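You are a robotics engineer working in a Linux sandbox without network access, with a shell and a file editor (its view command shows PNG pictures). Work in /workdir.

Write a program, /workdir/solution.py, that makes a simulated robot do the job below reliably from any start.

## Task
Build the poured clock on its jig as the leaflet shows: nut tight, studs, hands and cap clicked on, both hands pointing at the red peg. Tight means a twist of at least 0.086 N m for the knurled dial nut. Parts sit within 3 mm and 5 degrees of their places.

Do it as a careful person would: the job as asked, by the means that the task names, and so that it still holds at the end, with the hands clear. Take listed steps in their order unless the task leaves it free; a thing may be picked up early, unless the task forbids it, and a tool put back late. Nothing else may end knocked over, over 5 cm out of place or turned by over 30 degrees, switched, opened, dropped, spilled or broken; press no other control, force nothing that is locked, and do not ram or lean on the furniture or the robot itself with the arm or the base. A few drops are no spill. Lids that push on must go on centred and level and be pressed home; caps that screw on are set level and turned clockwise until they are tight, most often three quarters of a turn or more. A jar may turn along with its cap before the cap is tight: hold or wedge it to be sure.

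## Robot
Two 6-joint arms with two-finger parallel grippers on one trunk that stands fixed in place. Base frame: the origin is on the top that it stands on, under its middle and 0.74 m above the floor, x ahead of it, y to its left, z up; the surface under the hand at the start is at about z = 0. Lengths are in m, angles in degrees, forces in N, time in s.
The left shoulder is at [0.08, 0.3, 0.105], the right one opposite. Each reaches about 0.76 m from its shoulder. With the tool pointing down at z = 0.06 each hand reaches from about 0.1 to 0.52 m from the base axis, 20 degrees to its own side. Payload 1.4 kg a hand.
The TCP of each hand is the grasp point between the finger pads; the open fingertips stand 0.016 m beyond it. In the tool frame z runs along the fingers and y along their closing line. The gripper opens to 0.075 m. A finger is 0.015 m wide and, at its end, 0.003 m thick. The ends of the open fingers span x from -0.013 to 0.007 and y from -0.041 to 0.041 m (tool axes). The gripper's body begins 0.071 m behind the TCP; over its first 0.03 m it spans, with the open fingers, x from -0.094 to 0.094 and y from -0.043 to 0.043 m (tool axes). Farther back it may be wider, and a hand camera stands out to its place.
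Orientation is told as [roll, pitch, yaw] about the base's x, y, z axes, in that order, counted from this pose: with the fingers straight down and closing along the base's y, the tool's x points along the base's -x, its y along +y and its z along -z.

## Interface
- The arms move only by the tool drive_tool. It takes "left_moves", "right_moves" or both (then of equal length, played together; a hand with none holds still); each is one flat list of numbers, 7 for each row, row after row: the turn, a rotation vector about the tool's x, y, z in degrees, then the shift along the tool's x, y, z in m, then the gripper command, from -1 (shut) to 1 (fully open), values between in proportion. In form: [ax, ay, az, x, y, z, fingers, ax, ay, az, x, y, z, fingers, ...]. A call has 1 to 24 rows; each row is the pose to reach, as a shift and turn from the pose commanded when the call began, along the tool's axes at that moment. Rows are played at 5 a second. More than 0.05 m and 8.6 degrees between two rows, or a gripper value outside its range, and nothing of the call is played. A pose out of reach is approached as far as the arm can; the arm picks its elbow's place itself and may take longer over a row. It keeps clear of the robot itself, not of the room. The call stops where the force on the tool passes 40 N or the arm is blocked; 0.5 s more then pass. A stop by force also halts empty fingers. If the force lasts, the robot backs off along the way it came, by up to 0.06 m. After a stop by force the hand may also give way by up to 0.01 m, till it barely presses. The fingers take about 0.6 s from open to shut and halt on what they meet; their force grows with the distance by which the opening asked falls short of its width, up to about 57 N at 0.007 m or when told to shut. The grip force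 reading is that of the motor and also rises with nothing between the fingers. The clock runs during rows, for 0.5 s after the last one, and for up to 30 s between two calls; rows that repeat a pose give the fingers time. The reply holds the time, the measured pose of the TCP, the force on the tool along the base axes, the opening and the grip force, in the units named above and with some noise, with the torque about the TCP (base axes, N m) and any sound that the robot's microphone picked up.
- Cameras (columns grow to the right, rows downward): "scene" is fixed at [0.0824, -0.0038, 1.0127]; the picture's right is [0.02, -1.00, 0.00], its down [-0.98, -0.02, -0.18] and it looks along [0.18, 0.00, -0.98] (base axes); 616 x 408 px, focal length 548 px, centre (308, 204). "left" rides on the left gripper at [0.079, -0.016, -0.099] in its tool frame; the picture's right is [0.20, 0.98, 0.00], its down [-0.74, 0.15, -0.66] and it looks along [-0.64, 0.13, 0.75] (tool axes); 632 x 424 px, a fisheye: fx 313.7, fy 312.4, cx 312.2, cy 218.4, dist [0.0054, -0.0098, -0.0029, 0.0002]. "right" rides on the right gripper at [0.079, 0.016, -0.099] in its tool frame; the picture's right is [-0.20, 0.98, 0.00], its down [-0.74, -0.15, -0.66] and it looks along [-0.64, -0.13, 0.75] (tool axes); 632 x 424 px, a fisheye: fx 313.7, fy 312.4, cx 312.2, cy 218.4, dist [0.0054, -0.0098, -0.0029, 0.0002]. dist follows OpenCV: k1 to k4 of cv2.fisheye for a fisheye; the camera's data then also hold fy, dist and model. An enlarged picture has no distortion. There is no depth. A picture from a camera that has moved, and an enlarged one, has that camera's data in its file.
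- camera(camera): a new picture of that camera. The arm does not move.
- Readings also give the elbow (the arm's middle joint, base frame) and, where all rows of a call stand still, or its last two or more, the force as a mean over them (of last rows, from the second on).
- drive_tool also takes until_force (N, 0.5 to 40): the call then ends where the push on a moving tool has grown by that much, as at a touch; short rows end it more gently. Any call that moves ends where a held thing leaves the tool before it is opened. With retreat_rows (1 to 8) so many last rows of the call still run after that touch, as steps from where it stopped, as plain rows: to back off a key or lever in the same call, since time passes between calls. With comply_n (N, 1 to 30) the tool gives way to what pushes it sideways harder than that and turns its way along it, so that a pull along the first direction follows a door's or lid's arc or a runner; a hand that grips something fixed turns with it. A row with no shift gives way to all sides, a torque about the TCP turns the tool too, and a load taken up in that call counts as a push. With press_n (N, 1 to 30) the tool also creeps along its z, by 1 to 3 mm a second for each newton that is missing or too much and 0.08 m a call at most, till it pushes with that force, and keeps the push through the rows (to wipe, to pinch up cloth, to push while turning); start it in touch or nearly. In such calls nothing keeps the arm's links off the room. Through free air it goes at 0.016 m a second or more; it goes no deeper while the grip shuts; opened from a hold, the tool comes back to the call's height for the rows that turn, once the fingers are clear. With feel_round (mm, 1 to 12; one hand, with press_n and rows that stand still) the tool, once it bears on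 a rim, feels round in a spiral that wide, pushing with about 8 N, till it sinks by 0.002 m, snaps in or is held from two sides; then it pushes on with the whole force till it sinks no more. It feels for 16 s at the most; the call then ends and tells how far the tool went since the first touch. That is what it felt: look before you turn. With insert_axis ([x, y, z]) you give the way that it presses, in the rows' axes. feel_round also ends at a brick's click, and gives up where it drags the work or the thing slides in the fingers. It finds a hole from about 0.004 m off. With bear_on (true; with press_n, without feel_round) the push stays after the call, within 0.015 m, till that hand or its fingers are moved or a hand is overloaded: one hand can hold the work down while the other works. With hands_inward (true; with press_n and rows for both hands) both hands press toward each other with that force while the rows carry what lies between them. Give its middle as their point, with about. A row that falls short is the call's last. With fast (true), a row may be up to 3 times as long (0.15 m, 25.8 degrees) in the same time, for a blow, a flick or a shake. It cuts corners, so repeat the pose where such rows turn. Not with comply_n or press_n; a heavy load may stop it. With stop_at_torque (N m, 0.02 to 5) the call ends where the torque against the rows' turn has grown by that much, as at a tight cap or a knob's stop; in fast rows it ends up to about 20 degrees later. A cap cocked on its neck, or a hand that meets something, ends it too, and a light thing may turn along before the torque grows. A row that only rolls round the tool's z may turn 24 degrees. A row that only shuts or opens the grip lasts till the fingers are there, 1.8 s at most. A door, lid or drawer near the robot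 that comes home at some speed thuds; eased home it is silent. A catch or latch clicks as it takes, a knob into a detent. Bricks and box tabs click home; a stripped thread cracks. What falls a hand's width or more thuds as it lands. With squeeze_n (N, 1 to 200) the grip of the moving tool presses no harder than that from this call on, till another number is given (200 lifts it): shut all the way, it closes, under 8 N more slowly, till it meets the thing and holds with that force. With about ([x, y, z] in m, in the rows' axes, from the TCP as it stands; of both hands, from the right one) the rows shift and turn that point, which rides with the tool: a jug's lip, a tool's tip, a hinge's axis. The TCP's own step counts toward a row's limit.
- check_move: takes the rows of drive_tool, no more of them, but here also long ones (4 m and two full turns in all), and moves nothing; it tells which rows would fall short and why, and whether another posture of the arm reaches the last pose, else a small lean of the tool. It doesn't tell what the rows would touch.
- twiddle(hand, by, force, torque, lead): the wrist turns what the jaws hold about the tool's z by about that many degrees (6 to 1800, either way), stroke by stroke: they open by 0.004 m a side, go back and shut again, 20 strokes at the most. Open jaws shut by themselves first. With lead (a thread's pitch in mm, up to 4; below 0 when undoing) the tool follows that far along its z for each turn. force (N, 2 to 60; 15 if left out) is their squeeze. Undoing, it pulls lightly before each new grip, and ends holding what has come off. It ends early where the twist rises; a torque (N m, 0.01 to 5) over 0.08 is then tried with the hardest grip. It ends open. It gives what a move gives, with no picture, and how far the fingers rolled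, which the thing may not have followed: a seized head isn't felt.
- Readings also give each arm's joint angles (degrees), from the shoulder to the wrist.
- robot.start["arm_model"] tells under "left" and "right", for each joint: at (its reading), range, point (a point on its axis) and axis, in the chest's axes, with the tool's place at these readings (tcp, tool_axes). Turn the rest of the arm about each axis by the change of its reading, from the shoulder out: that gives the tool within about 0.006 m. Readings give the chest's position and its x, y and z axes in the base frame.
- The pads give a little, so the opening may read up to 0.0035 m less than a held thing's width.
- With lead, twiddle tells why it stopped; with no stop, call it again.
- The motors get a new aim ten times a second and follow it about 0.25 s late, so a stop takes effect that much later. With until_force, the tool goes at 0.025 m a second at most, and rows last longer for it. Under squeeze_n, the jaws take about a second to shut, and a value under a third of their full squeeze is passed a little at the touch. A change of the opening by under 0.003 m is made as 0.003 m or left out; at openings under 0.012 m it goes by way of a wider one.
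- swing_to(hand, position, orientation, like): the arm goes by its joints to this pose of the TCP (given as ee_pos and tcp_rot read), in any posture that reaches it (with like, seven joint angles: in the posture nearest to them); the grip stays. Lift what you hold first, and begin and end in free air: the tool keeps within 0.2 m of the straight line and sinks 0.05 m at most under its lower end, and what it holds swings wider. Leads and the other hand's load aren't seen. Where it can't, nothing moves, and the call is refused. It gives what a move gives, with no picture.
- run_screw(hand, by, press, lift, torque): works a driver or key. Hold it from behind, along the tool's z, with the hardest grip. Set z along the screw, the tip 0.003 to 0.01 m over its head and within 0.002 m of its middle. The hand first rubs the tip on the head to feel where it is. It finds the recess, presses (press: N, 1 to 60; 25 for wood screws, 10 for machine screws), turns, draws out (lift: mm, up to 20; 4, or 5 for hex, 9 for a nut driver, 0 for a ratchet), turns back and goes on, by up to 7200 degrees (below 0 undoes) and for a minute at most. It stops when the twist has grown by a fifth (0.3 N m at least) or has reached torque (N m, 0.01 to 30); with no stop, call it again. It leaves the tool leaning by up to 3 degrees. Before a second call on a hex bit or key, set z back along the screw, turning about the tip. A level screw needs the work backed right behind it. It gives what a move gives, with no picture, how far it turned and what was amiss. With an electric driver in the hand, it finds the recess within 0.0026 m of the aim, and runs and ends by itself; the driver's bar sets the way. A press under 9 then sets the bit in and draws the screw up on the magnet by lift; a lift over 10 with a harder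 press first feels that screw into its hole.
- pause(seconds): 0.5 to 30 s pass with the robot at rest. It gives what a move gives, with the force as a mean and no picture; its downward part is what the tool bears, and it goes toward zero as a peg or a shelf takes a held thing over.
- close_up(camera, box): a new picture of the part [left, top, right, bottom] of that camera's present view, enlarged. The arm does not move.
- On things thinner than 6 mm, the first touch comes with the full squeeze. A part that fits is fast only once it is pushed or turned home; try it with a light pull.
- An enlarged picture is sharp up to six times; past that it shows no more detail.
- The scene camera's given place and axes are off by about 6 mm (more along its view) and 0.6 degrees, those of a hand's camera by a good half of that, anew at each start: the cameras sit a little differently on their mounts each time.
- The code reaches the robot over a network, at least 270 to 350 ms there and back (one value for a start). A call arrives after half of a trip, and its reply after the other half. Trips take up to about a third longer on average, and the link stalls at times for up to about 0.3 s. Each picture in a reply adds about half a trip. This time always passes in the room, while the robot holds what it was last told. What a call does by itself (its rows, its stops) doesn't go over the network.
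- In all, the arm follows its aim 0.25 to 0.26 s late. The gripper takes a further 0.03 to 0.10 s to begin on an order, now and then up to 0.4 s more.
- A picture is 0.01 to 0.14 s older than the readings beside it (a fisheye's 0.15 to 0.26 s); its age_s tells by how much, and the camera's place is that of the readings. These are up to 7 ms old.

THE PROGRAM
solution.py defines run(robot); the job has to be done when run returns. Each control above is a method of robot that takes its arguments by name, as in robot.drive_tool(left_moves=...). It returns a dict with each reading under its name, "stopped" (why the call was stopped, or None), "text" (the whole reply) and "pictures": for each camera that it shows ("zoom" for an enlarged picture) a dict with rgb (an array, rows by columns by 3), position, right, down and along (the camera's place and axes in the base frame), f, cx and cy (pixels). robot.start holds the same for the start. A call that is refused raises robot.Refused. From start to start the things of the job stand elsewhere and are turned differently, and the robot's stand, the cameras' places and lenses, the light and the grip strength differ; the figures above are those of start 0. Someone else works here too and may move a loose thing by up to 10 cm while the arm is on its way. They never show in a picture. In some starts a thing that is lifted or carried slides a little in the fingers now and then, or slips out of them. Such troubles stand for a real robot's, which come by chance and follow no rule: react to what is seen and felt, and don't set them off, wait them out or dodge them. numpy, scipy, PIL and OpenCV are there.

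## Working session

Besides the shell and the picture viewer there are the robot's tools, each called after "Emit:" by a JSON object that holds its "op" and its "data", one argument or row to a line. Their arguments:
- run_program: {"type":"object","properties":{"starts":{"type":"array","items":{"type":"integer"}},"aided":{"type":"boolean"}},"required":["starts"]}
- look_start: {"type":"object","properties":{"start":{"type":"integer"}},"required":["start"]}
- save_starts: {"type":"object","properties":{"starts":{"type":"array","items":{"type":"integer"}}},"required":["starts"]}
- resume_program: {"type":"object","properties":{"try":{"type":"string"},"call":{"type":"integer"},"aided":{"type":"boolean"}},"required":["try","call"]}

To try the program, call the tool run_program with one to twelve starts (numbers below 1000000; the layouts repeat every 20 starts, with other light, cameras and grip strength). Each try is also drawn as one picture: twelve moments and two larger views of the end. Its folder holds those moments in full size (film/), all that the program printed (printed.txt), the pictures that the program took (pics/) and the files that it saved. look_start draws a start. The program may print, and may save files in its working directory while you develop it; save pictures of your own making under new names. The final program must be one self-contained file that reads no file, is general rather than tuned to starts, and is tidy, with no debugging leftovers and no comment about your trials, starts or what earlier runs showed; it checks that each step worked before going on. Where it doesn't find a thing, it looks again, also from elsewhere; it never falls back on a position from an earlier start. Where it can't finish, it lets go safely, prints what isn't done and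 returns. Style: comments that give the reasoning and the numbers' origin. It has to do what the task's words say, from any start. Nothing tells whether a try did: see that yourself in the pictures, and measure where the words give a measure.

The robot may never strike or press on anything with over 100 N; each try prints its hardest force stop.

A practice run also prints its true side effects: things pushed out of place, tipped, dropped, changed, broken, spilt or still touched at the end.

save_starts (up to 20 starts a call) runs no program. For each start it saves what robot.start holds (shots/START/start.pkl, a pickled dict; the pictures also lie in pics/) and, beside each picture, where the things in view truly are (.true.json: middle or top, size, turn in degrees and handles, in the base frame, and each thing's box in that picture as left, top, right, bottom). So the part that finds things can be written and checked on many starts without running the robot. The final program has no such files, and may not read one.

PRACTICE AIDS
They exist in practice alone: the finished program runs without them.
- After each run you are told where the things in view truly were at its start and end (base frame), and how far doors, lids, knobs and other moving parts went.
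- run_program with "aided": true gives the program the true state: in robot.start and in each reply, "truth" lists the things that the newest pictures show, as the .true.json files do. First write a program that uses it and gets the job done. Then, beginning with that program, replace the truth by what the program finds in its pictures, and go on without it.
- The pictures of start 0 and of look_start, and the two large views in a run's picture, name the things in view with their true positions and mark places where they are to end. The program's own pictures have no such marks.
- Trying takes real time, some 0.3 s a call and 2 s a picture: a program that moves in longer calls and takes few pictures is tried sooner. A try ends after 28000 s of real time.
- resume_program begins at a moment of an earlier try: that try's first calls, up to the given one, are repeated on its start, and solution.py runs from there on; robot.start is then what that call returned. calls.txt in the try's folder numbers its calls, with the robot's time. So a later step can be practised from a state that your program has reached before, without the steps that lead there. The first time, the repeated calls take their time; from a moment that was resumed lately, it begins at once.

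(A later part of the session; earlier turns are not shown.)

```bash
cd /workdir && cat src/h_bench.py
```

```text
# ---------------------------------------------------------------- choosing a grip

YAWS = range(-180, 180, 15)
TIP_CORNERS = np.array([[TIP_NEAR, 0, TIP_Z], [TIP_FAR, 0, TIP_Z]])
# For turning a part over: the point of the pads that takes it, and the middle of the round side that they take.
PAD, WAIST = TIP_CORNERS.mean(0) - 2.7 * MM * UP, 3.9 * MM * UP
LET_GO = 8 * MM  # how much wider than a part the fingers open to leave it


@functools.lru_cache(None)
def hand_points(opening):
    """Points on the fingers' edges and ends, close enough not to miss a pin, and on the camera (tool frame)."""
    points = []
    for up in np.r_[0, 2, 4:54:3, 54:70.1:1.5] * MM:
        far, thickness = finger_section(up)
        rim = (far, TIP_NEAR) if up > 0.02 else np.linspace(far, TIP_NEAR, 4 + int(up / 0.005))
        points += [(x, side * (opening / 2 + out), TIP_Z - up) for x in rim for side in (1, -1)
                   for out in np.linspace(0, thickness, 2 + int(thickness / 0.007))]
    return np.array(points + [(x, y, z) for x, _, z in GRIPPER[3:5] for y in np.linspace(-0.03, 0.03, 13)])


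def tips_at(point, yaw, lean):
    """The tool pose whose fingertips cross the upright through point, with their lower corner level with it."""
    R = tool_axes(yaw, lean)
    near, far = TIP_CORNERS @ R.T
    crossing = far + (near - far) * (0.5 + 0.43 * np.sin(np.radians(lean)))
    return Pose(point - flat(crossing, min(near[2], far[2])), R)


def off_floor(pose, floor):
    """The tool pose, raised as far as the fingertips need to clear a floor."""
    return pose.moved(UP * max(floor + 1.2 * MM - (pose @ TIP_CORNERS)[:, 2].min(), 0))


def upright_grips(thing):
    """(cost, tool pose, opening) of the grips in which an upright thing can be mounted.

    A lean of 16 degrees suits the arms' reach best. The fingers keep off a hand's blade if they can.
    """
    kind = thing.kind
    if thing.shape is FACE:
        yield from face_grips(thing)
        return
    for yaw, lean in itertools.product(range(0, 360, 90) if kind.period == 90 else YAWS, (16, 8, 24, 0, 32, -12)):
        cost = abs(lean - 16) / 6 + 2 * (kind.period == 360 and abs(wrap(yaw, 180)) > 50)
        for extra, gap in ((0, 12 * MM), (3, 7 * MM)):
            yield cost + extra, thing.pose @ tips_at(UP * kind.tips, yaw, lean), kind.width + gap


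def face_grips(face):
    """The face is far wider than the jaws. One fingertip's corner goes into a stud hole, the other takes the rim."""
    lean, opening, depth = 35, 31 * MM, 5 * MM - face.kind.tips
    slope = np.tan(np.radians(lean))
    for hole, side in itertools.product(range(0, 360, 90), (90, -90)):
        R = tool_axes(hole + side, lean)
        # The corner is shifted so that the part of it that dips under the surface lies in the middle of the hole.
        corner = (heading(hole) * (0.062 + opening / 2) + UP * face.kind.tips
                  - heading(hole + side) * depth * (1 / slope - slope) / 2)
        yield 0, face.pose @ Pose(corner - R @ TIP_CORNERS[0], R), opening


def centred(thing, tool, pose):
    """A gripped thing's pose, shifted into the middle between the pads; only the face is not held round its axis."""
    across = tool.R[:, 1]
    return pose.moved(across * (across @ (tool.p - pose @ WAIST)) * (thing.shape is not FACE))


def pad_grips(thing, yaws, leans):
    """(cost, tool pose, opening) of grips that take a thing round its waist, however it rests."""
    for yaw, lean, (cost, gap) in itertools.product(yaws, leans, ((0, 12 * MM), (3, 7 * MM))):
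        R = tool_axes(yaw, lean)
        yield cost, off_floor(Pose(thing.pose @ WAIST - R @ PAD, R), thing.floor), thing.kind.width + gap


def turning_grips(thing, back=(-32, -28, -24, -20), forth=(36, 40, 44, 48)):
    """Grips from which leaning the hand the other way turns the thing toward upright.

    The fingers' far corners touch the table at a lean of -37 degrees, and the camera at 52.
    """
    if tilt_of(thing.pose) > 135:
        return list(pad_grips(thing, YAWS, (*back, *forth)))
    top = bearing(thing.pose.R[:, 2])
    return [*pad_grips(thing, [top], back), *pad_grips(thing, [top + 180], forth)]


def carrying_grips(thing):
    """Grips that only have to move a thing. The jaws swing a lying one round if they meet it askew."""
    if not thing.kind.tilts:
        return upright_grips(thing)
    return [(cost + 6 * abs(grip.R[:, 1] @ thing.pose.R[:, 2]), grip, opening)
            for cost, grip, opening in pad_grips(thing, YAWS, (0, 16, -16, -24, -32))]


def cheapest(options):
    """The options whose first entry, their cost, is finite, in order of that cost."""
    return sorted((option for option in options if option[0] < np.inf), key=lambda option: option[0])


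class Planner:
    """Rates the poses of one arm among the things as they stand now."""

    def __init__(self, arm, things):
        self.arm, self.things, self.costs, self.reachable = arm, things, {}, {}

    @staticmethod
    def key(pose):
        return (*np.round(pose.p / (2 * MM)), *np.round(pose.R[:, :2].ravel() * 30))

    def cost(self, pose, opening):
        """0 with 4 mm of room and 10 degrees to every joint's limit, more with less, infinite without."""
        key = (*self.key(pose), opening)
        if key not in self.costs:
            self.costs[key] = np.inf
            # The fingertips are meant to be near their floor, so their room is taken 4 mm higher. The rest of
            # the hand is not, and it is given twice the room.
            points = hand_points(opening)
            tips = points[:, 2] > TIP_Z - 0.012
            touching, higher = gaps(np.array([pose @ points, pose @ points + 4 * MM * UP]), self.things)
            room = min(higher[tips].min(), touching[~tips].min() / 2 + MM)
            if touching.min() > 0 and room > 0.8 * MM and touching[points[:, 2] < -0.02].min() > 3 * MM:
                slack = min(self.arm.slack(pose), self.arm.slack(pose.moved(UP * 0.025)))
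                twist = wrap(bearing(np.cross(pose.R[:, 1], UP)) - bearing(self.arm.outward(pose.p)))
                if slack > 1:
                    self.costs[key] = 2 * max(4 - room / MM, 0) + 0.3 * max(10 - slack, 0) + abs(twist) / 90
        return self.costs[key]

    def can_reach(self, pose):
        key = self.key(pose)
        if key not in self.reachable:
            self.reachable[key] = self.arm.can_reach(pose)
        return self.reachable[key]

    def plan(self, thing, grips, goals):
        """The cheapest (grip, opening, goal, tool pose there) that is clear at both ends, or None.

        goals gives (cost, pose of the thing) for each way that the thing may be held.
        """
        starts = [(extra + self.cost(grip, opening), grip, opening) for extra, grip, opening in grips]
        best, least = None, np.inf
        for cost, grip, opening in cheapest(starts):
            held = grip.inv() @ thing.pose
            for more, goal in cheapest(goals(held) if cost < least else []):
                if cost + more >= least:
                    break
                end = goal @ held.inv()
                total = cost + more + self.cost(end, thing.kind.width + LET_GO)
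                if total < least - 0.1 and self.can_reach(grip) and self.can_reach(end):
                    best, least = (grip, opening, goal, end), total
        note("plan", thing.kind.name, float(least), *((best[0], best[1] * 1000, best[3]) if best else ()))
        return best


# ---------------------------------------------------------------- the things on the table

SEEN = 0.3  # an outline's score from which a thing counts as seen; chance gives up to 0.2


class Bench:
    """Keeps track of the things, and finds, turns and takes the loose ones."""

    def __init__(self, cell):
        self.cell = cell
        self.fixed = []  # the jig, the board and what is mounted
        self.loose = {}  # by name: the sightings, likeliest first
        self.keep_out = []
        pictures = tour(cell)
        calibrate(cell, pictures)
        self.sort_out(pictures)

    def mounted(self, name):
        return [thing for thing in self.fixed if thing.kind.name == name]

    def others(self, thing=None):
        """All things but this one, without the unlikely sightings."""
        likely = [other for name, seen in self.loose.items() for other in seen[:KINDS[name].count - len(self.mounted(name))]]
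        return [other for other in self.fixed + likely if other is not thing]

    def hiding(self, thing):
        return [other for other in self.others(thing) if other.kind.name != "board" or thing.floor > 0]

    def sort_out(self, pictures):
        """Find all that is not mounted yet."""
        overview, self.loose = Overview(pictures, self.cell.arms), {}
        for name, kind in KINDS.items():
            if len(self.mounted(name)) < kind.count:
                # What has slipped from the fingers may lie on the mounted face.
                levels = [kind.level] + [0.048] * len(self.mounted("face"))
                self.loose[name] = overview.find(kind, self.others(), levels)
            if name in ("jig", "board") and self.loose.get(name):
                self.fixed.append(self.loose.pop(name)[0])
        for board in self.mounted("board"):
            # Past the board's far edge stand the leaflet and other things that the outlines do not cover.
            edge = (board.pose @ BOARD.points)[:, 0].max() / MM + 25
            self.keep_out = [Thing(None, Pose(), shape=Shape(blocks=[(oblong(edge, 900, -900, 900), 0, 75)], spacing=500))]

    def look_round(self):
        self.sort_out(tour(self.cell))

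    def the(self, name):
        """The jig, the board or a part that is mounted."""
        if not self.mounted(name):
            self.look_round()
        if not self.mounted(name):
            raise Trouble(f"the {name} is nowhere to be seen")
        return self.mounted(name)[0]

    def planner(self, arm, thing):
        return Planner(arm, self.others(thing) + self.keep_out)

    def use(self, hand):
        """This arm, with the other one out of its way."""
        other = self.cell.arms["left" if hand == "right" else "right"]
        if other.side * other.pose.p[1] < 0.35:
            park(other)
        return self.cell.arms[hand]

    # ------------------------------------------------------------ looking

    def look(self, arm, things, margin):
        """A close-up of as much of the things as lies near the hand."""
        points = np.vstack([thing.pose @ thing.shape.points for thing in things])
        distance = np.linalg.norm(points - arm.pose.p, axis=1)
        return Edges(arm.close_up(points[distance < max(0.085, np.percentile(distance, 20))], margin + 2 * MM))

    def spot(self, arm, thing, reach, poses=None, needed=SEEN):
        """Measure a resting thing anew; it is lost if it is not within reach."""
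        aslant = thing.shape is MOVEMENT and tilt_of(thing.pose) > 1
        yaw = 10 if poses else 3 if thing.kind.period or tilt_of(thing.pose) > 1 else 0
        spread = [2 * aslant, 2 * aslant, yaw, 3, 3, 1.0 * aslant]
        score, pose = fit(self.look(arm, [thing], reach), thing.shape, poses or [thing.pose], reach, spread, self.hiding(thing))
        note("spot", thing.kind.name, score, pose.p * 1000, tilt_of(pose), (pose.p - thing.pose.p) * 1000)
        if score < needed:
            raise Lost(f"the {thing.kind.name} is not where it was seen")
        thing.pose = pose

    def examine(self, arm, thing):
        """Go and see in a close-up whether a sighting is true, and how the thing rests."""
        kind, planner = thing.kind, self.planner(arm, thing)
        over = flat(thing.middle, (thing.pose @ thing.shape.points)[:, 2].max() + 0.015)
        views = [(abs(lean - 8) / 6 + planner.cost(pose := tips_at(over, yaw, lean), 0.05), pose)
                 for yaw in YAWS for lean in (8, 20, 32, -8, -20)]
        view = next((pose for _, pose in cheapest(views) if arm.can_reach(pose)), None)
        if view is None:
            raise Lost(f"the {kind.name} is out of reach")
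        arm.travel(view, FULL_OPENING if kind.width > 0.025 else 0.05)
        place, poses = flat(thing.middle, thing.floor), None
        if kind.tilts:
            poses = upright_poses(kind, place, np.eye(3), self.fixed)
            poses += [kind.resting(place, tool_axes(yaw) @ FINGERS_DOWN @ turn([0, tilt, 0]))
                      for tilt in kind.tilts for yaw in (YAWS if tilt == 90 else [0])]
        self.spot(arm, thing, 10 * MM, poses)
        thing.lay = thing.pose

    def locate(self, name):
        """The arm for a thing of this name, and the thing as it rests now; looks round again if none is seen."""
        for _ in range(3):
            for thing in list(self.loose[name]):
                arm = self.use("left" if thing.pose.p[1] > 0.14 or name == "face" else "right")
                try:
                    self.examine(arm, thing)
                    return arm, thing
                except Lost:
                    self.loose[name].remove(thing)
            self.look_round()
        raise Trouble(f"the {name} is nowhere to be seen")

    def check_hold(self, arm, edges=None, hidden_by=()):
        """Measure how the load sits in the fingers. If it has slid, it has gone down and swung about the pads."""
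        thing = arm.load
        thing.pose = arm.pose @ thing.held
        edges = edges or self.look(arm, [thing], 4 * MM)
        tool = edges.picture.tool
        before, across = centred(thing, tool, tool @ thing.held), unit(flat(tool.R[:, 1]))
        frame, spread = np.column_stack([np.cross(across, UP), across, UP]), [1.5, 1.5, 1, 0.4, 0.3, 0.3]
        score, pose = refine([edges], thing.shape, before, spread, hidden_by, frame=frame)
        note("hold", thing.kind.name, score, frame.T @ (pose.p - before.p) * 1000, frame.T @ turn_of(pose.R @ before.R.T))
        if score < 0.55:
            slid = [(about(tool @ PAD, swing * across) @ before).moved(-UP * drop * MM)
                    for swing in range(-30, 31, 6) for drop in np.arange(-2, 7, 0.5)]
            for _, start in search(edges, thing.shape, slid, 0, hidden_by)[:3]:
                other_score, other = refine([edges], thing.shape, start, spread, hidden_by, frame=frame)
                if other_score > max(score + 0.1, SEEN):
                    score, pose = other_score, other
                    note("NOTE slid", thing.kind.name, score, frame.T @ (pose.p - before.p) * 1000, frame.T @ turn_of(pose.R @ before.R.T))
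        thing.held = tool.inv() @ pose
        thing.pose = tool @ thing.held

    # ------------------------------------------------------------ taking and leaving

    def take(self, arm, thing, grip, opening, square=True):
        """Grip the thing, looking at it again on the way down, and lift it. square: the pads meet it squarely."""
        kind, local = thing.kind, thing.pose.inv() @ grip
        hover = 8 * MM + min((thing.pose @ thing.shape.points)[:, 2].max() - (grip @ TIP_CORNERS)[:, 2].min(), 0.014)
        arm.travel(grip.moved(UP * hover), opening, shake=0.3)
        self.spot(arm, thing, 5 * MM)
        grip = thing.pose @ local
        arm.go(grip.moved(UP * (hover - 3 * MM)), shake=0.3)
        arm.go(grip.moved(-UP * 0.5 * MM), stride=2 * MM, touch=True, shake=0.3)
        note("miss", (arm.pose.p - grip.p) * 1000)
        if arm.pose.p[2] - grip.p[2] > 2.2 * MM:
            raise Lost(f"the fingers do not get down to the {kind.name}")
        arm.set_fingers(0, 7, squeeze_n=kind.squeeze)
        note("width", arm.width * 1000)
        if not -5 * MM < arm.width - kind.width < 4 * MM:
            arm.set_fingers(opening, 4)
            raise Lost(f"the fingers have missed the {kind.name}")
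        thing.pose = centred(thing, arm.pose, thing.pose)
        if square:
            self.spot(arm, thing, 2 * MM, needed=0)
        self.loose[kind.name].remove(thing)
        arm.load, thing.held = thing, arm.pose.inv() @ thing.pose
        arm.go(arm.pose.moved(UP * 0.014), stride=3.5 * MM)
        if square:
            self.check_hold(arm)

    def release(self, arm):
        """Stop pressing, open the fingers a little and rise off the thing."""
        thing = arm.load
        arm.go(arm.pose, touch=True)
        thing.pose, arm.load = arm.pose @ thing.held, None
        arm.set_fingers(0.031 if thing.shape is FACE else thing.kind.width + LET_GO, 4)
        arm.go(arm.pose.moved(UP * 0.022), stride=6 * MM)

    def clear_places(self, arm, thing):
        """The places nearest to a thing that are level and bare all round it, at a handy distance from the arm."""
        places, things = GRID[::20, ::20].reshape(-1, 3), self.others(thing) + self.keep_out
        places = [p for p in places if 0.19 < length(arm.outward(p)) < 0.33 and p[0] > 0.12 and -0.48 < p[1] * -arm.side < 0.02]
        size = np.linalg.norm(thing.shape.points[:, :2], axis=1).max() + 0.016
        around, found = np.array([heading(angle) * size * part for angle in YAWS for part in (0.3, 0.65, 1)]), []
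        for place in sorted(places, key=lambda p: length(p - thing.pose.p)):
            for z in (0, BOARD.blocks[0][2]):
                if gaps(flat(place, z + MM) + around, things).min() > 0 > gaps(flat(place, z - MM) + around, things).max():
                    found.append(flat(place, z))
        return found[:10]

    def resting_goals(self, arm, thing, tilt, planner):
        """For Planner.plan: poses in which to set a thing down, so that it settles at this tilt.

        A stud stands safely only in the rack. Anything that is still to be turned needs room for the next grip.
        """
        kind = thing.kind
        if kind.shape is FACE:  # it goes back where it lay, turned a good way toward the peg
            missing = bearing(self.the("jig").pose.R[:, 0]) - bearing(thing.lay.R[:, 0])
            return lambda held: [(abs(wrap(missing - angle)) / 20, about(thing.lay.p, UP * angle) @ thing.lay) for angle in YAWS]
        holes = [hole for hole in rack_holes(self.the("board")) if gaps(hole + 4 * MM * UP, self.others(thing)) > 2 * MM]
        in_rack = kind.shape is STUD and tilt == 0
        places = holes if in_rack else self.clear_places(arm, thing)

        @functools.lru_cache(None)
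        def next_cost(index, top):
            lying = Thing(kind, kind.resting(places[index], turn(UP * top) @ turn([0, 90, 0])), places[index][2])
            return min([20] + [planner.cost(grip, opening) for _, grip, opening in turning_grips(lying, [-28], [44])])

        def goals(held):
            misses = {lean: abs(tilt_of(Pose(R=tool_axes(0, lean)) @ held) - tilt) for lean in range(-32, 49, 4)}
            for lean, yaw in itertools.product(sorted(misses, key=lambda a: misses[a] + abs(a) / 50)[:5], YAWS):
                R = tool_axes(yaw, lean) @ held.R
                for index, place in enumerate(places if misses[lean] < 27 else ()):
                    goal = kind.resting(place, R)
                    if in_rack:  # the stem in the hole, and the head's lower edge on the rack
                        goal = Pose(place + flat(2.5 * MM * R[:, 2], 7 * MM * length(R[:2, 2])), R)
                    later = next_cost(index, round(bearing(R[:, 2]) / 15) * 15) if tilt == 90 else 0
                    yield misses[lean] / 2 + later, off_floor(goal @ held.inv(), place[2]) @ held
        return goals

    def set_down(self, arm, goal, end):
        """Leave the load at a resting goal, with the tool at end; it becomes the first sighting of its kind."""
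        thing = arm.load
        end = end.moved(flat(goal @ thing.kind.middle - end @ thing.held @ thing.kind.middle))
        arm.travel(end.moved(UP * 8 * MM), shake=0.3)
        arm.go(end.moved(-UP * MM), stride=1.5 * MM, touch=True, shake=0.3)
        if thing.shape is STUD and tilt_of(goal) < 45:
            circle(arm, end.moved(-UP * MM))
        note("set down", (arm.pose.p - end.p) * 1000, arm.reading("wrist_force"))
        self.release(arm)
        thing.floor = min(floors_at(thing.kind, thing.middle, self.fixed), key=lambda z: abs(z - goal.p[2]))
        self.loose[thing.kind.name].insert(0, thing)

    def put_away(self):
        """Set down whatever is held at a clear place."""
        for arm in self.cell.arms.values():
            if arm.load is not None:
                thing = arm.load
                arm.go(*arm.route(arm.pose)[:2])
                planner = self.planner(arm, thing)
                goals = self.resting_goals(arm, thing, round(tilt_of(arm.pose @ thing.held) / 90) * 90, planner)
                ends = [(cost + planner.cost(end := goal @ thing.held.inv(), thing.kind.width + LET_GO), goal, end)
                        for cost, goal in goals(thing.held)]
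                for _, goal, end in cheapest(ends):
                    if planner.can_reach(end):
                        self.set_down(arm, goal, end)
                        break

    def fetch(self, name, seats):
        """Take a thing in a grip that suits one of the seats; returns the arm and that seat.

        A thing that has tumbled is turned a quarter at a time: taken with the hand leaning one way, and set down
        with it leaning the other way. A thing in a tight spot is first carried to a clear one.
        """
        for _ in range(8):
            arm, thing = self.locate(name)
            planner, tilt, square = self.planner(arm, thing), round(tilt_of(thing.pose) / 90) * 90, True
            if tilt == 0:
                plan = planner.plan(thing, upright_grips(thing), lambda held: [(0, seat) for seat in seats])
                if plan:
                    self.take(arm, thing, *plan[:2])
                    return arm, plan[2]
            else:
                plan = planner.plan(thing, turning_grips(thing), self.resting_goals(arm, thing, tilt - 90, planner))
            if not plan:
                plan, square = planner.plan(thing, carrying_grips(thing), self.resting_goals(arm, thing, tilt, planner)), tilt != 90
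            if not plan:
                raise Trouble(f"there is no way to grip the {name}")
            self.take(arm, thing, *plan[:2], square)
            self.set_down(arm, *plan[2:])
        raise Trouble(f"the {name} does not come to stand upright")


def circle(arm, pose):
    """Rub round in a spiral from 3 mm out to the middle: a part that rests on a rim drops in on the way."""
    arm.go(*[pose.moved(heading(90 * row) * 3 * MM * (1 - row / 22)) for row in range(23)], touch=True)
```

```bash
cd /workdir && cat src/i_steps.py src/c_arm.py
```

```text
# ---------------------------------------------------------------- mounting a part

def line_up(bench, arm, seat, mark, height):
    """Bring the load to a height over its seat, and return the seat as it is seen from here.

    mark is a thing that is fixed to the seat. Both it and the load are measured in the same picture, so that
    the arm's own errors cancel.
    """
    for _ in range(3):
        edges = bench.look(arm, [arm.load] + [mark], 3 * MM)
        beside = [thing for thing in bench.fixed if thing.kind.name != "board"]
        bench.check_hold(arm, edges, beside)
        hidden_by = [arm.load] + [thing for thing in beside if thing.kind is not mark.kind]
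        score, pose = fit(edges, mark.shape, [mark.pose], 4 * MM, [0, 0, mark.shape is JIG, 2, 2, 0], hidden_by)
        if score < SEEN:
            raise Lost(f"the seat of the {arm.load.kind.name} is not where it was")
        seat, mark.pose = pose @ mark.pose.inv() @ seat, pose
        goal = seat @ arm.load.held.inv()
        miss = length(flat(goal.p - arm.pose.p))
        note("line up", score, seat.p * 1000, (goal.p - arm.pose.p) * 1000, turn_of(goal.R @ arm.pose.R.T))
        if miss > 0.3 * MM:
            arm.go(goal.moved(UP * height), shake=0.4)
        if miss < 1.5 * MM:
            break
    return seat


def sinks(arm, seat, height):
    """Lower the load to a height over its seat, past a rim that could stop it; tells whether it got there.

    Friction leaves the hand up to 1.5 mm high; each height is chosen 3.5 mm or more under its rim.
    """
    goal = (seat @ arm.load.held.inv()).moved(UP * height)
    arm.go(goal, stride=1.5 * MM, touch=True, shake=0.3)
    note("sink", height * 1000, (arm.pose.p - goal.p) * 1000, arm.reading("wrist_force"))
    if arm.pose.p[2] - goal.p[2] > 2.1 * MM:
        # Bearing on the rim with 2 mm of command, about 4 N, the part can slide.
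        circle(arm, Pose(flat(goal.p, arm.pose.p[2] - 2 * MM), goal.R))
        arm.go(goal, stride=1.5 * MM, touch=True, shake=0.3)
        note("  circled", (arm.pose.p - goal.p) * 1000, arm.reading("wrist_force"))
    return arm.pose.p[2] - goal.p[2] < 2.1 * MM


def lay(arm, goal):
    """Set the load down; past its last rim nothing can hold it up."""
    arm.go(goal.moved(-UP * 0.5 * MM), stride=1.5 * MM, touch=True, shake=0.3)
    note("laid", (arm.pose.p - goal.p) * 1000, arm.reading("wrist_force"))
    return True


def press(arm, goal):
    """Press the load home; tells whether it snapped.

    That takes about 15 N, and the soft arm gives 2 N for each mm of command. From 25 N on, a push on a stud would
    tip the face over the jig's posts.
    """
    for depth in np.arange(1, 17, 1.25) * MM:
        if arm.cell.snapped or arm.reading("wrist_force")[2] > 21 or arm.pose.p[2] < goal.p[2] - 3 * MM:
            break
        arm.go(goal.moved(-UP * depth), touch=True)
    note("pressed", depth * 1000, arm.reading("wrist_force"), (arm.pose.p - goal.p) * 1000, int(arm.cell.snapped))
    return arm.cell.snapped


def mount(bench, name, seat, mark, looks, rims, finish):
    """Fetch a part, put it on its seat and see that it sits there.

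    looks: the heights (mm) at which it is lined up; rims: the further heights that it has to sink to.
    """
    arm, seat = bench.fetch(name, [seat @ Pose(R=turn(UP * yaw)) for yaw in range(0, 360, KINDS[name].period or 15)])
    thing, bench.cell.snapped = arm.load, False
    arm.travel((seat @ thing.held.inv()).moved(UP * (looks[0] + 2) * MM), shake=0.4)
    for _ in range(4):
        for height in (*looks, *rims):
            if height != looks[0] and not sinks(arm, seat, height * MM):
                break
            if height in looks:
                seat = line_up(bench, arm, seat, mark, height * MM)
        else:
            if finish(arm, seat @ thing.held.inv()):
                bench.release(arm)
                thing.pose, thing.floor = seat, seat.p[2]
                # What has snapped home is fast, even if the light leaves its outline faint.
                bench.spot(arm, thing, 2.5 * MM, needed=0 if bench.cell.snapped else SEEN)
                bench.fixed.append(thing)
                return thing
        arm.go((seat @ thing.held.inv()).moved(UP * looks[0] * MM), stride=3 * MM, shake=0.4)
    raise Lost(f"the {name} does not go onto its seat")


# ---------------------------------------------------------------- the leaflet's steps

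def on_shaft(bench, height):
    """The pose at this height (mm) over the movement's underside, on its axis and facing the red peg."""
    axis = bench.the("movement").pose.p
    peg = bench.the("jig").pose @ [PEG_RADIUS * MM, 0, 0]
    return Pose(axis + UP * height * MM, turn(UP * bearing(peg - axis)))


def as_mark(thing, shape=None):
    return Thing(thing.kind, thing.pose, shape=shape)


def shaft_mark(bench):
    """The shaft with all that is mounted on it over the face."""
    bodies = [(0, 0, SHAFT_PROFILE)] + [drum(radius, z, z + height) for name, radius, z, height in [
        ("nut", 10.8, NUT_SEAT, 8), ("hour hand", 7.5, HOUR_SEAT, 7.6), ("minute hand", 7.5, MINUTE_SEAT, 7.6)]
        if bench.mounted(name)]
    return as_mark(bench.the("movement"), Shape(bodies, spacing=0.5))


# Heights over the movement's underside (mm). The nut first rests on the thread's start, 4 mm over its seat.
WASHER_SEAT, FACE_SEAT, NUT_SEAT, NUT_START, HOUR_SEAT, MINUTE_SEAT, CAP_SEAT = 16, 20, 25, 29, 34, 41.7, 49.5


def mount_movement(bench):
    jig = bench.the("jig")
    mount(bench, "movement", jig.pose.moved(UP * 18 * MM), as_mark(jig), [12], [4], lay)


def mount_washer(bench):
    mount(bench, "washer", on_shaft(bench, WASHER_SEAT), as_mark(bench.the("movement")), [42, 21], [13], lay)


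def mount_face(bench):
    mount(bench, "face", on_shaft(bench, FACE_SEAT), as_mark(bench.the("jig")), [39, 17], [10, 3], lay)


def start_nut(bench):
    mount(bench, "nut", on_shaft(bench, NUT_START), shaft_mark(bench), [29, 8], [0.5], lay)


def nut_strokes(bench, point):
    """The arm, lean and yaws (clockwise) of the longest stroke round the nut; an upright hand is preferred."""
    strokes = []
    for arm, lean in itertools.product(bench.cell.arms.values(), (0, 8, 16, 24)):
        planner = bench.planner(arm, bench.the("nut"))
        yaws = bearing(arm.outward(point)) + np.arange(105, -106, -7)
        for free, run in itertools.groupby(yaws, lambda yaw: planner.cost(tips_at(point, yaw, lean), 0.031) < 4):
            strokes.append((arm, lean, list(run) if free else []))
    return max(strokes, key=lambda stroke: len(stroke[2]) - stroke[1] - 20 * length(stroke[0].outward(point)))


def nut_height(bench, arm):
    """Measure the shaft and the nut on it; returns how far the nut still stands over its seat."""
    nut, movement = bench.the("nut"), bench.the("movement")
    edges, hidden_by = bench.look(arm, [nut], 0.012), bench.mounted("face")
    poses = [movement.pose.moved(UP * z * MM) for z in np.arange(-1, 2.1, 0.5)]
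    score, shaft = fit(edges, SHAFT, poses, 3 * MM, [0, 0, 0, 1, 1, 1], hidden_by + [nut])
    poses = [shaft.moved(UP * z * MM) for z in np.arange(NUT_SEAT - 1, NUT_START + 3, 0.5)]
    nut_score, nut.pose = fit(edges, NUT, poses, 0.3 * MM, [0, 0, 0, 0.1, 0.1, 1], [Thing(None, shaft, shape=SHAFT)])
    note("nut", score, nut_score, shaft.p * 1000, (nut.pose.p - shaft.p) * 1000)
    if min(score, nut_score) < SEEN:
        raise Lost("the nut is not seen on the shaft")
    return nut.pose.p[2] - shaft.p[2] - NUT_SEAT * MM


def tighten_nut(bench):
    """Turn the nut down stroke by stroke, till the twist stops the hand twice running with the nut on the face.

    The stop is set a good third over the 0.086 N m that count as tight, and goes by the twist beyond the joints'
    friction. The nut takes six turns; the fingers stay level with its middle all the way.
    """
    nut = bench.the("nut")
    arm, lean, yaws = nut_strokes(bench, on_shaft(bench, NUT_SEAT + 2).p)
    arm, height = bench.use(arm.hand), on_shaft(bench, NUT_SEAT + 2).p[2]
    note("strokes", arm.hand, lean, yaws[0], yaws[-1])

    def grips(yaws):
        return [tips_at(flat(nut.pose.p, height), yaw, lean) for yaw in yaws]
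    arm.travel(grips(yaws)[0].moved(UP * 0.016), 0.031, shake=0.3)
    nut_height(bench, arm)
    arm.go(grips(yaws)[0], stride=3 * MM, shake=0.3)
    turned, stops = 0.0, 0
    while turned < 4000:
        arm.set_fingers(0, 7, squeeze_n=nut.kind.squeeze)
        if abs(arm.width - nut.kind.width) > 3 * MM:
            raise Lost("the fingers have missed the nut")
        first = arm.pose
        # Once it has stopped, the nut is tried again with a new grip and at under half the speed.
        stroke = np.arange(yaws[0], yaws[0] - 60, -3) if stops else yaws
        stopped = arm.go(*grips(stroke[1:]), touch=True, stop_at_torque=0.12)["stopped"]
        angle = (bearing(first.R[:, 1]) - bearing(arm.pose.R[:, 1]) + 20) % 360 - 20
        turned, stops = turned + max(angle, 20), stops + 1 if stopped else 0
        note("stroke", angle, turned, stopped, arm.reading("ft_torque"), arm.reading("wrist_force"), arm.width * 1000)
        arm.set_fingers(0.031, 4)
        if stops > 1 and nut_height(bench, arm) < 0.8 * MM:
            arm.go(arm.pose.moved(UP * 0.022), stride=6 * MM)
            return
        arm.go(*grips([yaw for yaw in yaws[::-1] if yaw > yaws[0] - angle] or yaws[:1]), shake=0.3)
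    raise Trouble("the nut does not get tight")


def mount_stud(bench):
    face = bench.the("face")
    holes = [face.pose @ Pose(np.array([x, y, 5]) * MM) for x, y in STUD_HOLES]
    seat = Pose(next(hole for hole in holes if gaps(hole.p + 4 * MM * UP, bench.mounted("stud")) > 0.01).p)
    mount(bench, "stud", seat, Thing(face.kind, seat, shape=HOLE), [7.5], [1], press)


def mount_hand(bench, name, height, looks):
    seat = on_shaft(bench, height)
    hand = mount(bench, name, seat, shaft_mark(bench), looks, [1], press)
    note("hand off by", wrap(bearing(hand.pose.R[:, 0]) - bearing(seat.R[:, 0])))


def mount_cap(bench):
    mount(bench, "cap", on_shaft(bench, CAP_SEAT), shaft_mark(bench), [7.5], [1], press)


STEPS = [("movement in the nest", mount_movement), ("washer on the shaft", mount_washer),
         ("face on the shaft and the peg", mount_face), ("nut on the shaft", start_nut), ("nut tight", tighten_nut),
         *[(f"stud {number} clicked in", mount_stud) for number in (1, 2, 3, 4)],
         ("hour hand clicked on", lambda bench: mount_hand(bench, "hour hand", HOUR_SEAT, [23.5, 10.5])),
         ("minute hand clicked on", lambda bench: mount_hand(bench, "minute hand", MINUTE_SEAT, [15.5, 9.5])),
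         ("cap clicked on", mount_cap)]


def attempt(bench, step):
    """Do a step; where a thing gets lost on the way, put down what is held, look round and begin it again."""
    for _ in range(3):
        try:
            return step(bench)
        except Lost as trouble:
            note("LOST", trouble)
            bench.put_away()
            bench.look_round()
    return step(bench)


# ---------------------------------------------------------------- moving and looking

FULL_OPENING = 0.075
CLEAR_LEVEL = 0.086  # the finished clock stands 78 mm high, and nothing near it is taller
TURNING_RADIUS = 0.2  # nearer to the arm's upright axis, a turning hand's camera meets the shoulder
# Outer corners of the open fingers and of the camera (tool frame), as one hand's camera shows the other hand.
GRIPPER = np.array([(x, side * y, z) for side in (1, -1) for x, y, z in [
    (7, 41, 16), (-13, 41, 16), (-96, 62, -54), (92, 30, -96), (104, 30, -111)]]) * MM
SWING = np.array([1, 1, -1, 1, 1, 1.3])  # how the joints share a shake


class Arm:
    """One arm, worked in true poses: the calibration is applied on the way to and from the robot."""

    def __init__(self, cell, hand):
        self.cell, self.hand = cell, hand
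        start = cell.robot.start
        chest = Pose(start["chest position"], np.transpose(start["chest axes"]))
        self.model = ArmModel(cell.spec[hand], chest)
        self.side = 1 if hand == "left" else -1
        self.opening = FULL_OPENING  # as last commanded
        self.fix = Pose()  # from the calibrated tool frame to the frame of the fingers as the camera sees them
        self.bias = np.zeros(3)  # what the TCP's reading lacks
        self.lens = start["pictures"][hand]
        self.mount = self.read_pose.inv() @ Picture(self.lens).given  # its camera in the read tool frame
        self.aim = None  # the read pose last asked for; None where the robot has taken the measured one instead
        self.load = None  # what the fingers hold
        self.mask = self.table = None  # the pixels of its camera that show the room, and the table's tint in them
        self.make_up = 0.0  # the part of the last move's miss that the next one makes up

    def reading(self, name):
        return np.array(self.cell.readings[f"{self.hand}_{name}"])

    @property
    def q(self):
        return self.reading("joint angles")[JOINTS]

    @property
    def read_pose(self):
        R = Rotation.from_euler("xyz", self.reading("tcp_rot"), degrees=True).as_matrix()
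        return Pose(self.reading("ee_pos") + self.bias, R @ FINGERS_DOWN)

    @property
    def pose(self):
        return self.model.correction(self.q) @ self.read_pose @ self.fix

    @property
    def eye(self):
        """The camera's true pose in the frame of the fingers."""
        return self.fix.inv() @ self.mount @ Pose(self.model.errors[MOUNT_SHIFT], turn(self.model.errors[MOUNT_TURN]))

    @property
    def width(self):
        return float(self.reading("grip_width"))

    def aim_for(self, pose, q):
        """The read pose and joint readings at which the tool truly has this pose."""
        for _ in range(2):
            aim = self.model.correction(q).inv() @ pose @ self.fix.inv()
            found = self.model.solve(aim, q)
            if found is None:
                return aim, None
            q = found
        return aim, q

    def joints_for(self, pose):
        """Joint readings for a pose in the usual elbow-up posture, limits ignored; None if out of reach."""
        azimuth = bearing(pose.p - self.model.point[0])
        roll = wrap(bearing(np.cross(pose.R[:, 1], UP)) - azimuth)
        return self.aim_for(pose, np.array([-self.side * azimuth, 15, 95, 60, 90, self.side * roll]))[1]

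    def slack(self, pose):
        """Degrees from the nearest joint limit at this pose."""
        return self.model.slack(self.joints_for(pose))

    @property
    def fingers(self):
        return float(np.clip(2 * self.opening / FULL_OPENING - 1, -1, 1))

    def drive(self, rows, **options):
        reply = self.cell.call("drive_tool", **{self.hand + "_moves": [float(v) for v in rows]}, **options)
        if reply["stopped"]:
            self.aim = None
        if self.load is not None and self.width < self.load.kind.width - 5 * MM:
            name, self.load, self.aim = self.load.kind.name, None, None
            raise Lost(f"the {name} is not in the fingers")
        return reply

    def go(self, *targets, opening=None, stride=0.035, touch=False, shake=0.0, **options):
        """Move in straight lines through the targets; the last call's reply is returned.

        touch: the move is meant to end against something.
        shake: degrees by which all joints swing to and fro, dying away over the last 14 rows. This works off
        their friction and play, and cuts the scatter at the fingertips from 1 mm to 0.3 mm.
        """
        if opening is not None:
            self.opening = opening
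        poses, last = [], self.pose
        for target in targets:
            poses += line(last, target, stride)
            last = target
        swings = np.zeros(len(poses))
        if shake:
            poses += [last] * (15 - min(len(poses), 9) if touch else 14)
            swings = np.r_[np.zeros(len(poses) - 15), shake * np.linspace(1, 0, 15) * (-1) ** np.arange(15)]
        for first in range(0, len(poses), 24):
            base = self.read_pose if self.aim is None else self.aim.toward(self.read_pose, self.make_up)
            q, rows = self.q, []
            for pose, swing in list(zip(poses, swings))[first:first + 24]:
                self.aim, found = self.aim_for(pose, q)
                q = q if found is None else found
                step = base.inv() @ self.aim
                if swing:
                    step = step @ self.model.chain(q)[2].inv() @ self.model.chain(q + swing * SWING)[2]
                rows += [*turn_of(step.R), *step.p, self.fingers]
            reply = self.drive(rows, **options)
            # Rows count from the commanded pose. A miss after a shake is a real offset and is made up in the next
            # move; otherwise it is mostly friction, and against a thing it is the push.
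            self.make_up = 0.0 if touch else 0.6 if shake else 0.3
            if reply["stopped"] or not touch and length(self.aim.p - self.read_pose.p) > 5 * MM:
                self.aim = None
                break
        return reply

    def outward(self, point):
        """From the arm's upright axis to a point, level."""
        return flat(point - self.model.point[0])

    def raised(self, pose):
        """The pose over this one at which hand and load clear all things; it leans out if the joints need that."""
        points = GRIPPER if self.load is None else np.vstack([GRIPPER, self.load.held @ self.load.shape.points])
        away = self.outward(pose.p)
        place, options = pose.p + unit(away) * max(TURNING_RADIUS - length(away), 0), []
        for lean in (0, 4, 8, 13, 20, 28, 36):
            R = turn(np.cross(unit(away), UP) * lean) @ pose.R
            options.append(Pose(flat(place, max(pose.p[2], CLEAR_LEVEL - (points @ R[2]).min())), R))
            if self.slack(options[-1]) > 0.5:
                return options[-1]
        return max(options, key=self.slack)

    def route(self, target):
        """Poses that lead up, across and down to the target, turning the way round that the wrist allows."""
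        first, last = self.raised(self.pose), self.raised(target)
        q = self.joints_for(last)
        expected = 0.0 if q is None else self.side * (q - self.q) @ [-1, 0, 0, 0, 0, 1]
        change = last.R @ first.R.T
        twist = expected + wrap(bearing([change[0, 0] + change[1, 1], change[1, 0] - change[0, 1]]) - expected)
        untwisted = Pose(last.p, turn(-twist * UP) @ last.R)
        across = []
        for part in np.linspace(0, 1, int(abs(twist) / 35 + length(last.p - first.p) / 0.15) + 2)[1:-1]:
            between = first.toward(untwisted, part)
            across.append(self.raised(Pose(between.p, turn(part * twist * UP) @ between.R)))
        # Among the parts the hand goes straight up and down, as the raised poses may lie farther out.
        up, down = (pose.moved(UP * max(0.055 - pose.p[2], 0)) for pose in (self.pose, target))
        return [up, first, *across, last, down, target]

    def can_reach(self, pose):
        """Ask the robot, which also knows its own body, about a pose and the places 25 mm over and 5 mm inside it."""
        poses = self.route(pose.moved(UP * 0.025)) + [pose, pose.moved(-5 * MM * unit(self.outward(pose.p)))]
        q, rows = self.q, []
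        for waypoint in poses:
            aim, found = self.aim_for(waypoint, q)
            q, step = q if found is None else found, self.read_pose.inv() @ aim
            rows += [*turn_of(step.R), *step.p, self.fingers]
        text = self.cell.call("check_move", **{self.hand + "_moves": [float(v) for v in rows]})["text"]
        short = re.search(r"fall short: ([^(]*)", text)
        return short is None or max(map(int, re.findall(r"\d+", short.group(1)))) <= len(poses) - 3

    def travel(self, target, opening=None, shake=0.0):
        """Go to the target over the top of all things; the fingers take their new opening once they are up."""
        for _ in range(3):
            route = self.route(target)
            if opening not in (None, self.opening) and self.pose.p[2] < route[1].p[2] - 0.01:
                self.go(*route[:2])
                route = route[2:]
            self.go(*route, opening=opening, shake=shake)
            if length(target.p - self.pose.p) < 8 * MM:
                return
        raise Trouble(f"the {self.hand} arm does not get to its place")

    def set_fingers(self, opening, rows=3, **options):
        self.opening = opening
        return self.drive(([0.0] * 6 + [self.fingers]) * rows, **options)

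    def _placed(self, data):
        picture = Picture(data)
        picture.hand, picture.q, picture.read = self.hand, self.q, self.read_pose
        picture.pose = self.model.camera(picture.q, picture.given)
        picture.tool, picture.opening = picture.pose @ self.eye.inv(), self.width
        return picture

    def picture(self):
        return self._placed(self.cell.call("camera", camera=self.hand)["pictures"][self.hand])

    def close_up(self, points, margin=0.01):
        """An enlarged picture that shows the points with a margin (m) round them."""
        view, points = Picture(self.lens), np.atleast_2d(points)
        view.pose = self.pose @ self.eye
        pixels = view.project(points)
        pad = margin * view.focal[0] / np.linalg.norm(points - view.pose.p, axis=1).min()
        middle, half = (pixels.min(0) + pixels.max(0)) / 2, max(np.ptp(pixels, axis=0).max() / 2 + pad, 45)
        half = min(half, view.size[1] / 2 - 1)
        middle = np.clip(middle, half, view.size - 1 - half)
        box = [int(v) for v in np.r_[middle - half, middle + half]]
        return self._placed(self.cell.call("close_up", camera=self.hand, box=box)["pictures"]["zoom"])


def line(start, end, stride):
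    """Poses from start (left out) to end, in steps that drive_tool accepts."""
    steps = int(np.ceil(max(length(end.p - start.p) / stride, length(turn_of(end.R @ start.R.T)) / 7.0, 1)))
    return [start.toward(end, (i + 1) / steps) for i in range(steps)]


class Cell:
    """The robot with its latest readings."""

    def __init__(self, robot):
        self.robot, self.readings, self.spec = robot, robot.start, robot.start["arm_model"]
        self.snapped = False  # whether a part was heard to snap home
        self.arms = {hand: Arm(self, hand) for hand in HANDS}

    def call(self, name, **arguments):
        reply = getattr(self.robot, name)(**arguments)
        if "left_ee_pos" in reply:
            self.readings = reply
        self.snapped |= bool(re.search(r"heard:.*(snap|click)", reply["text"]))
        return reply
```

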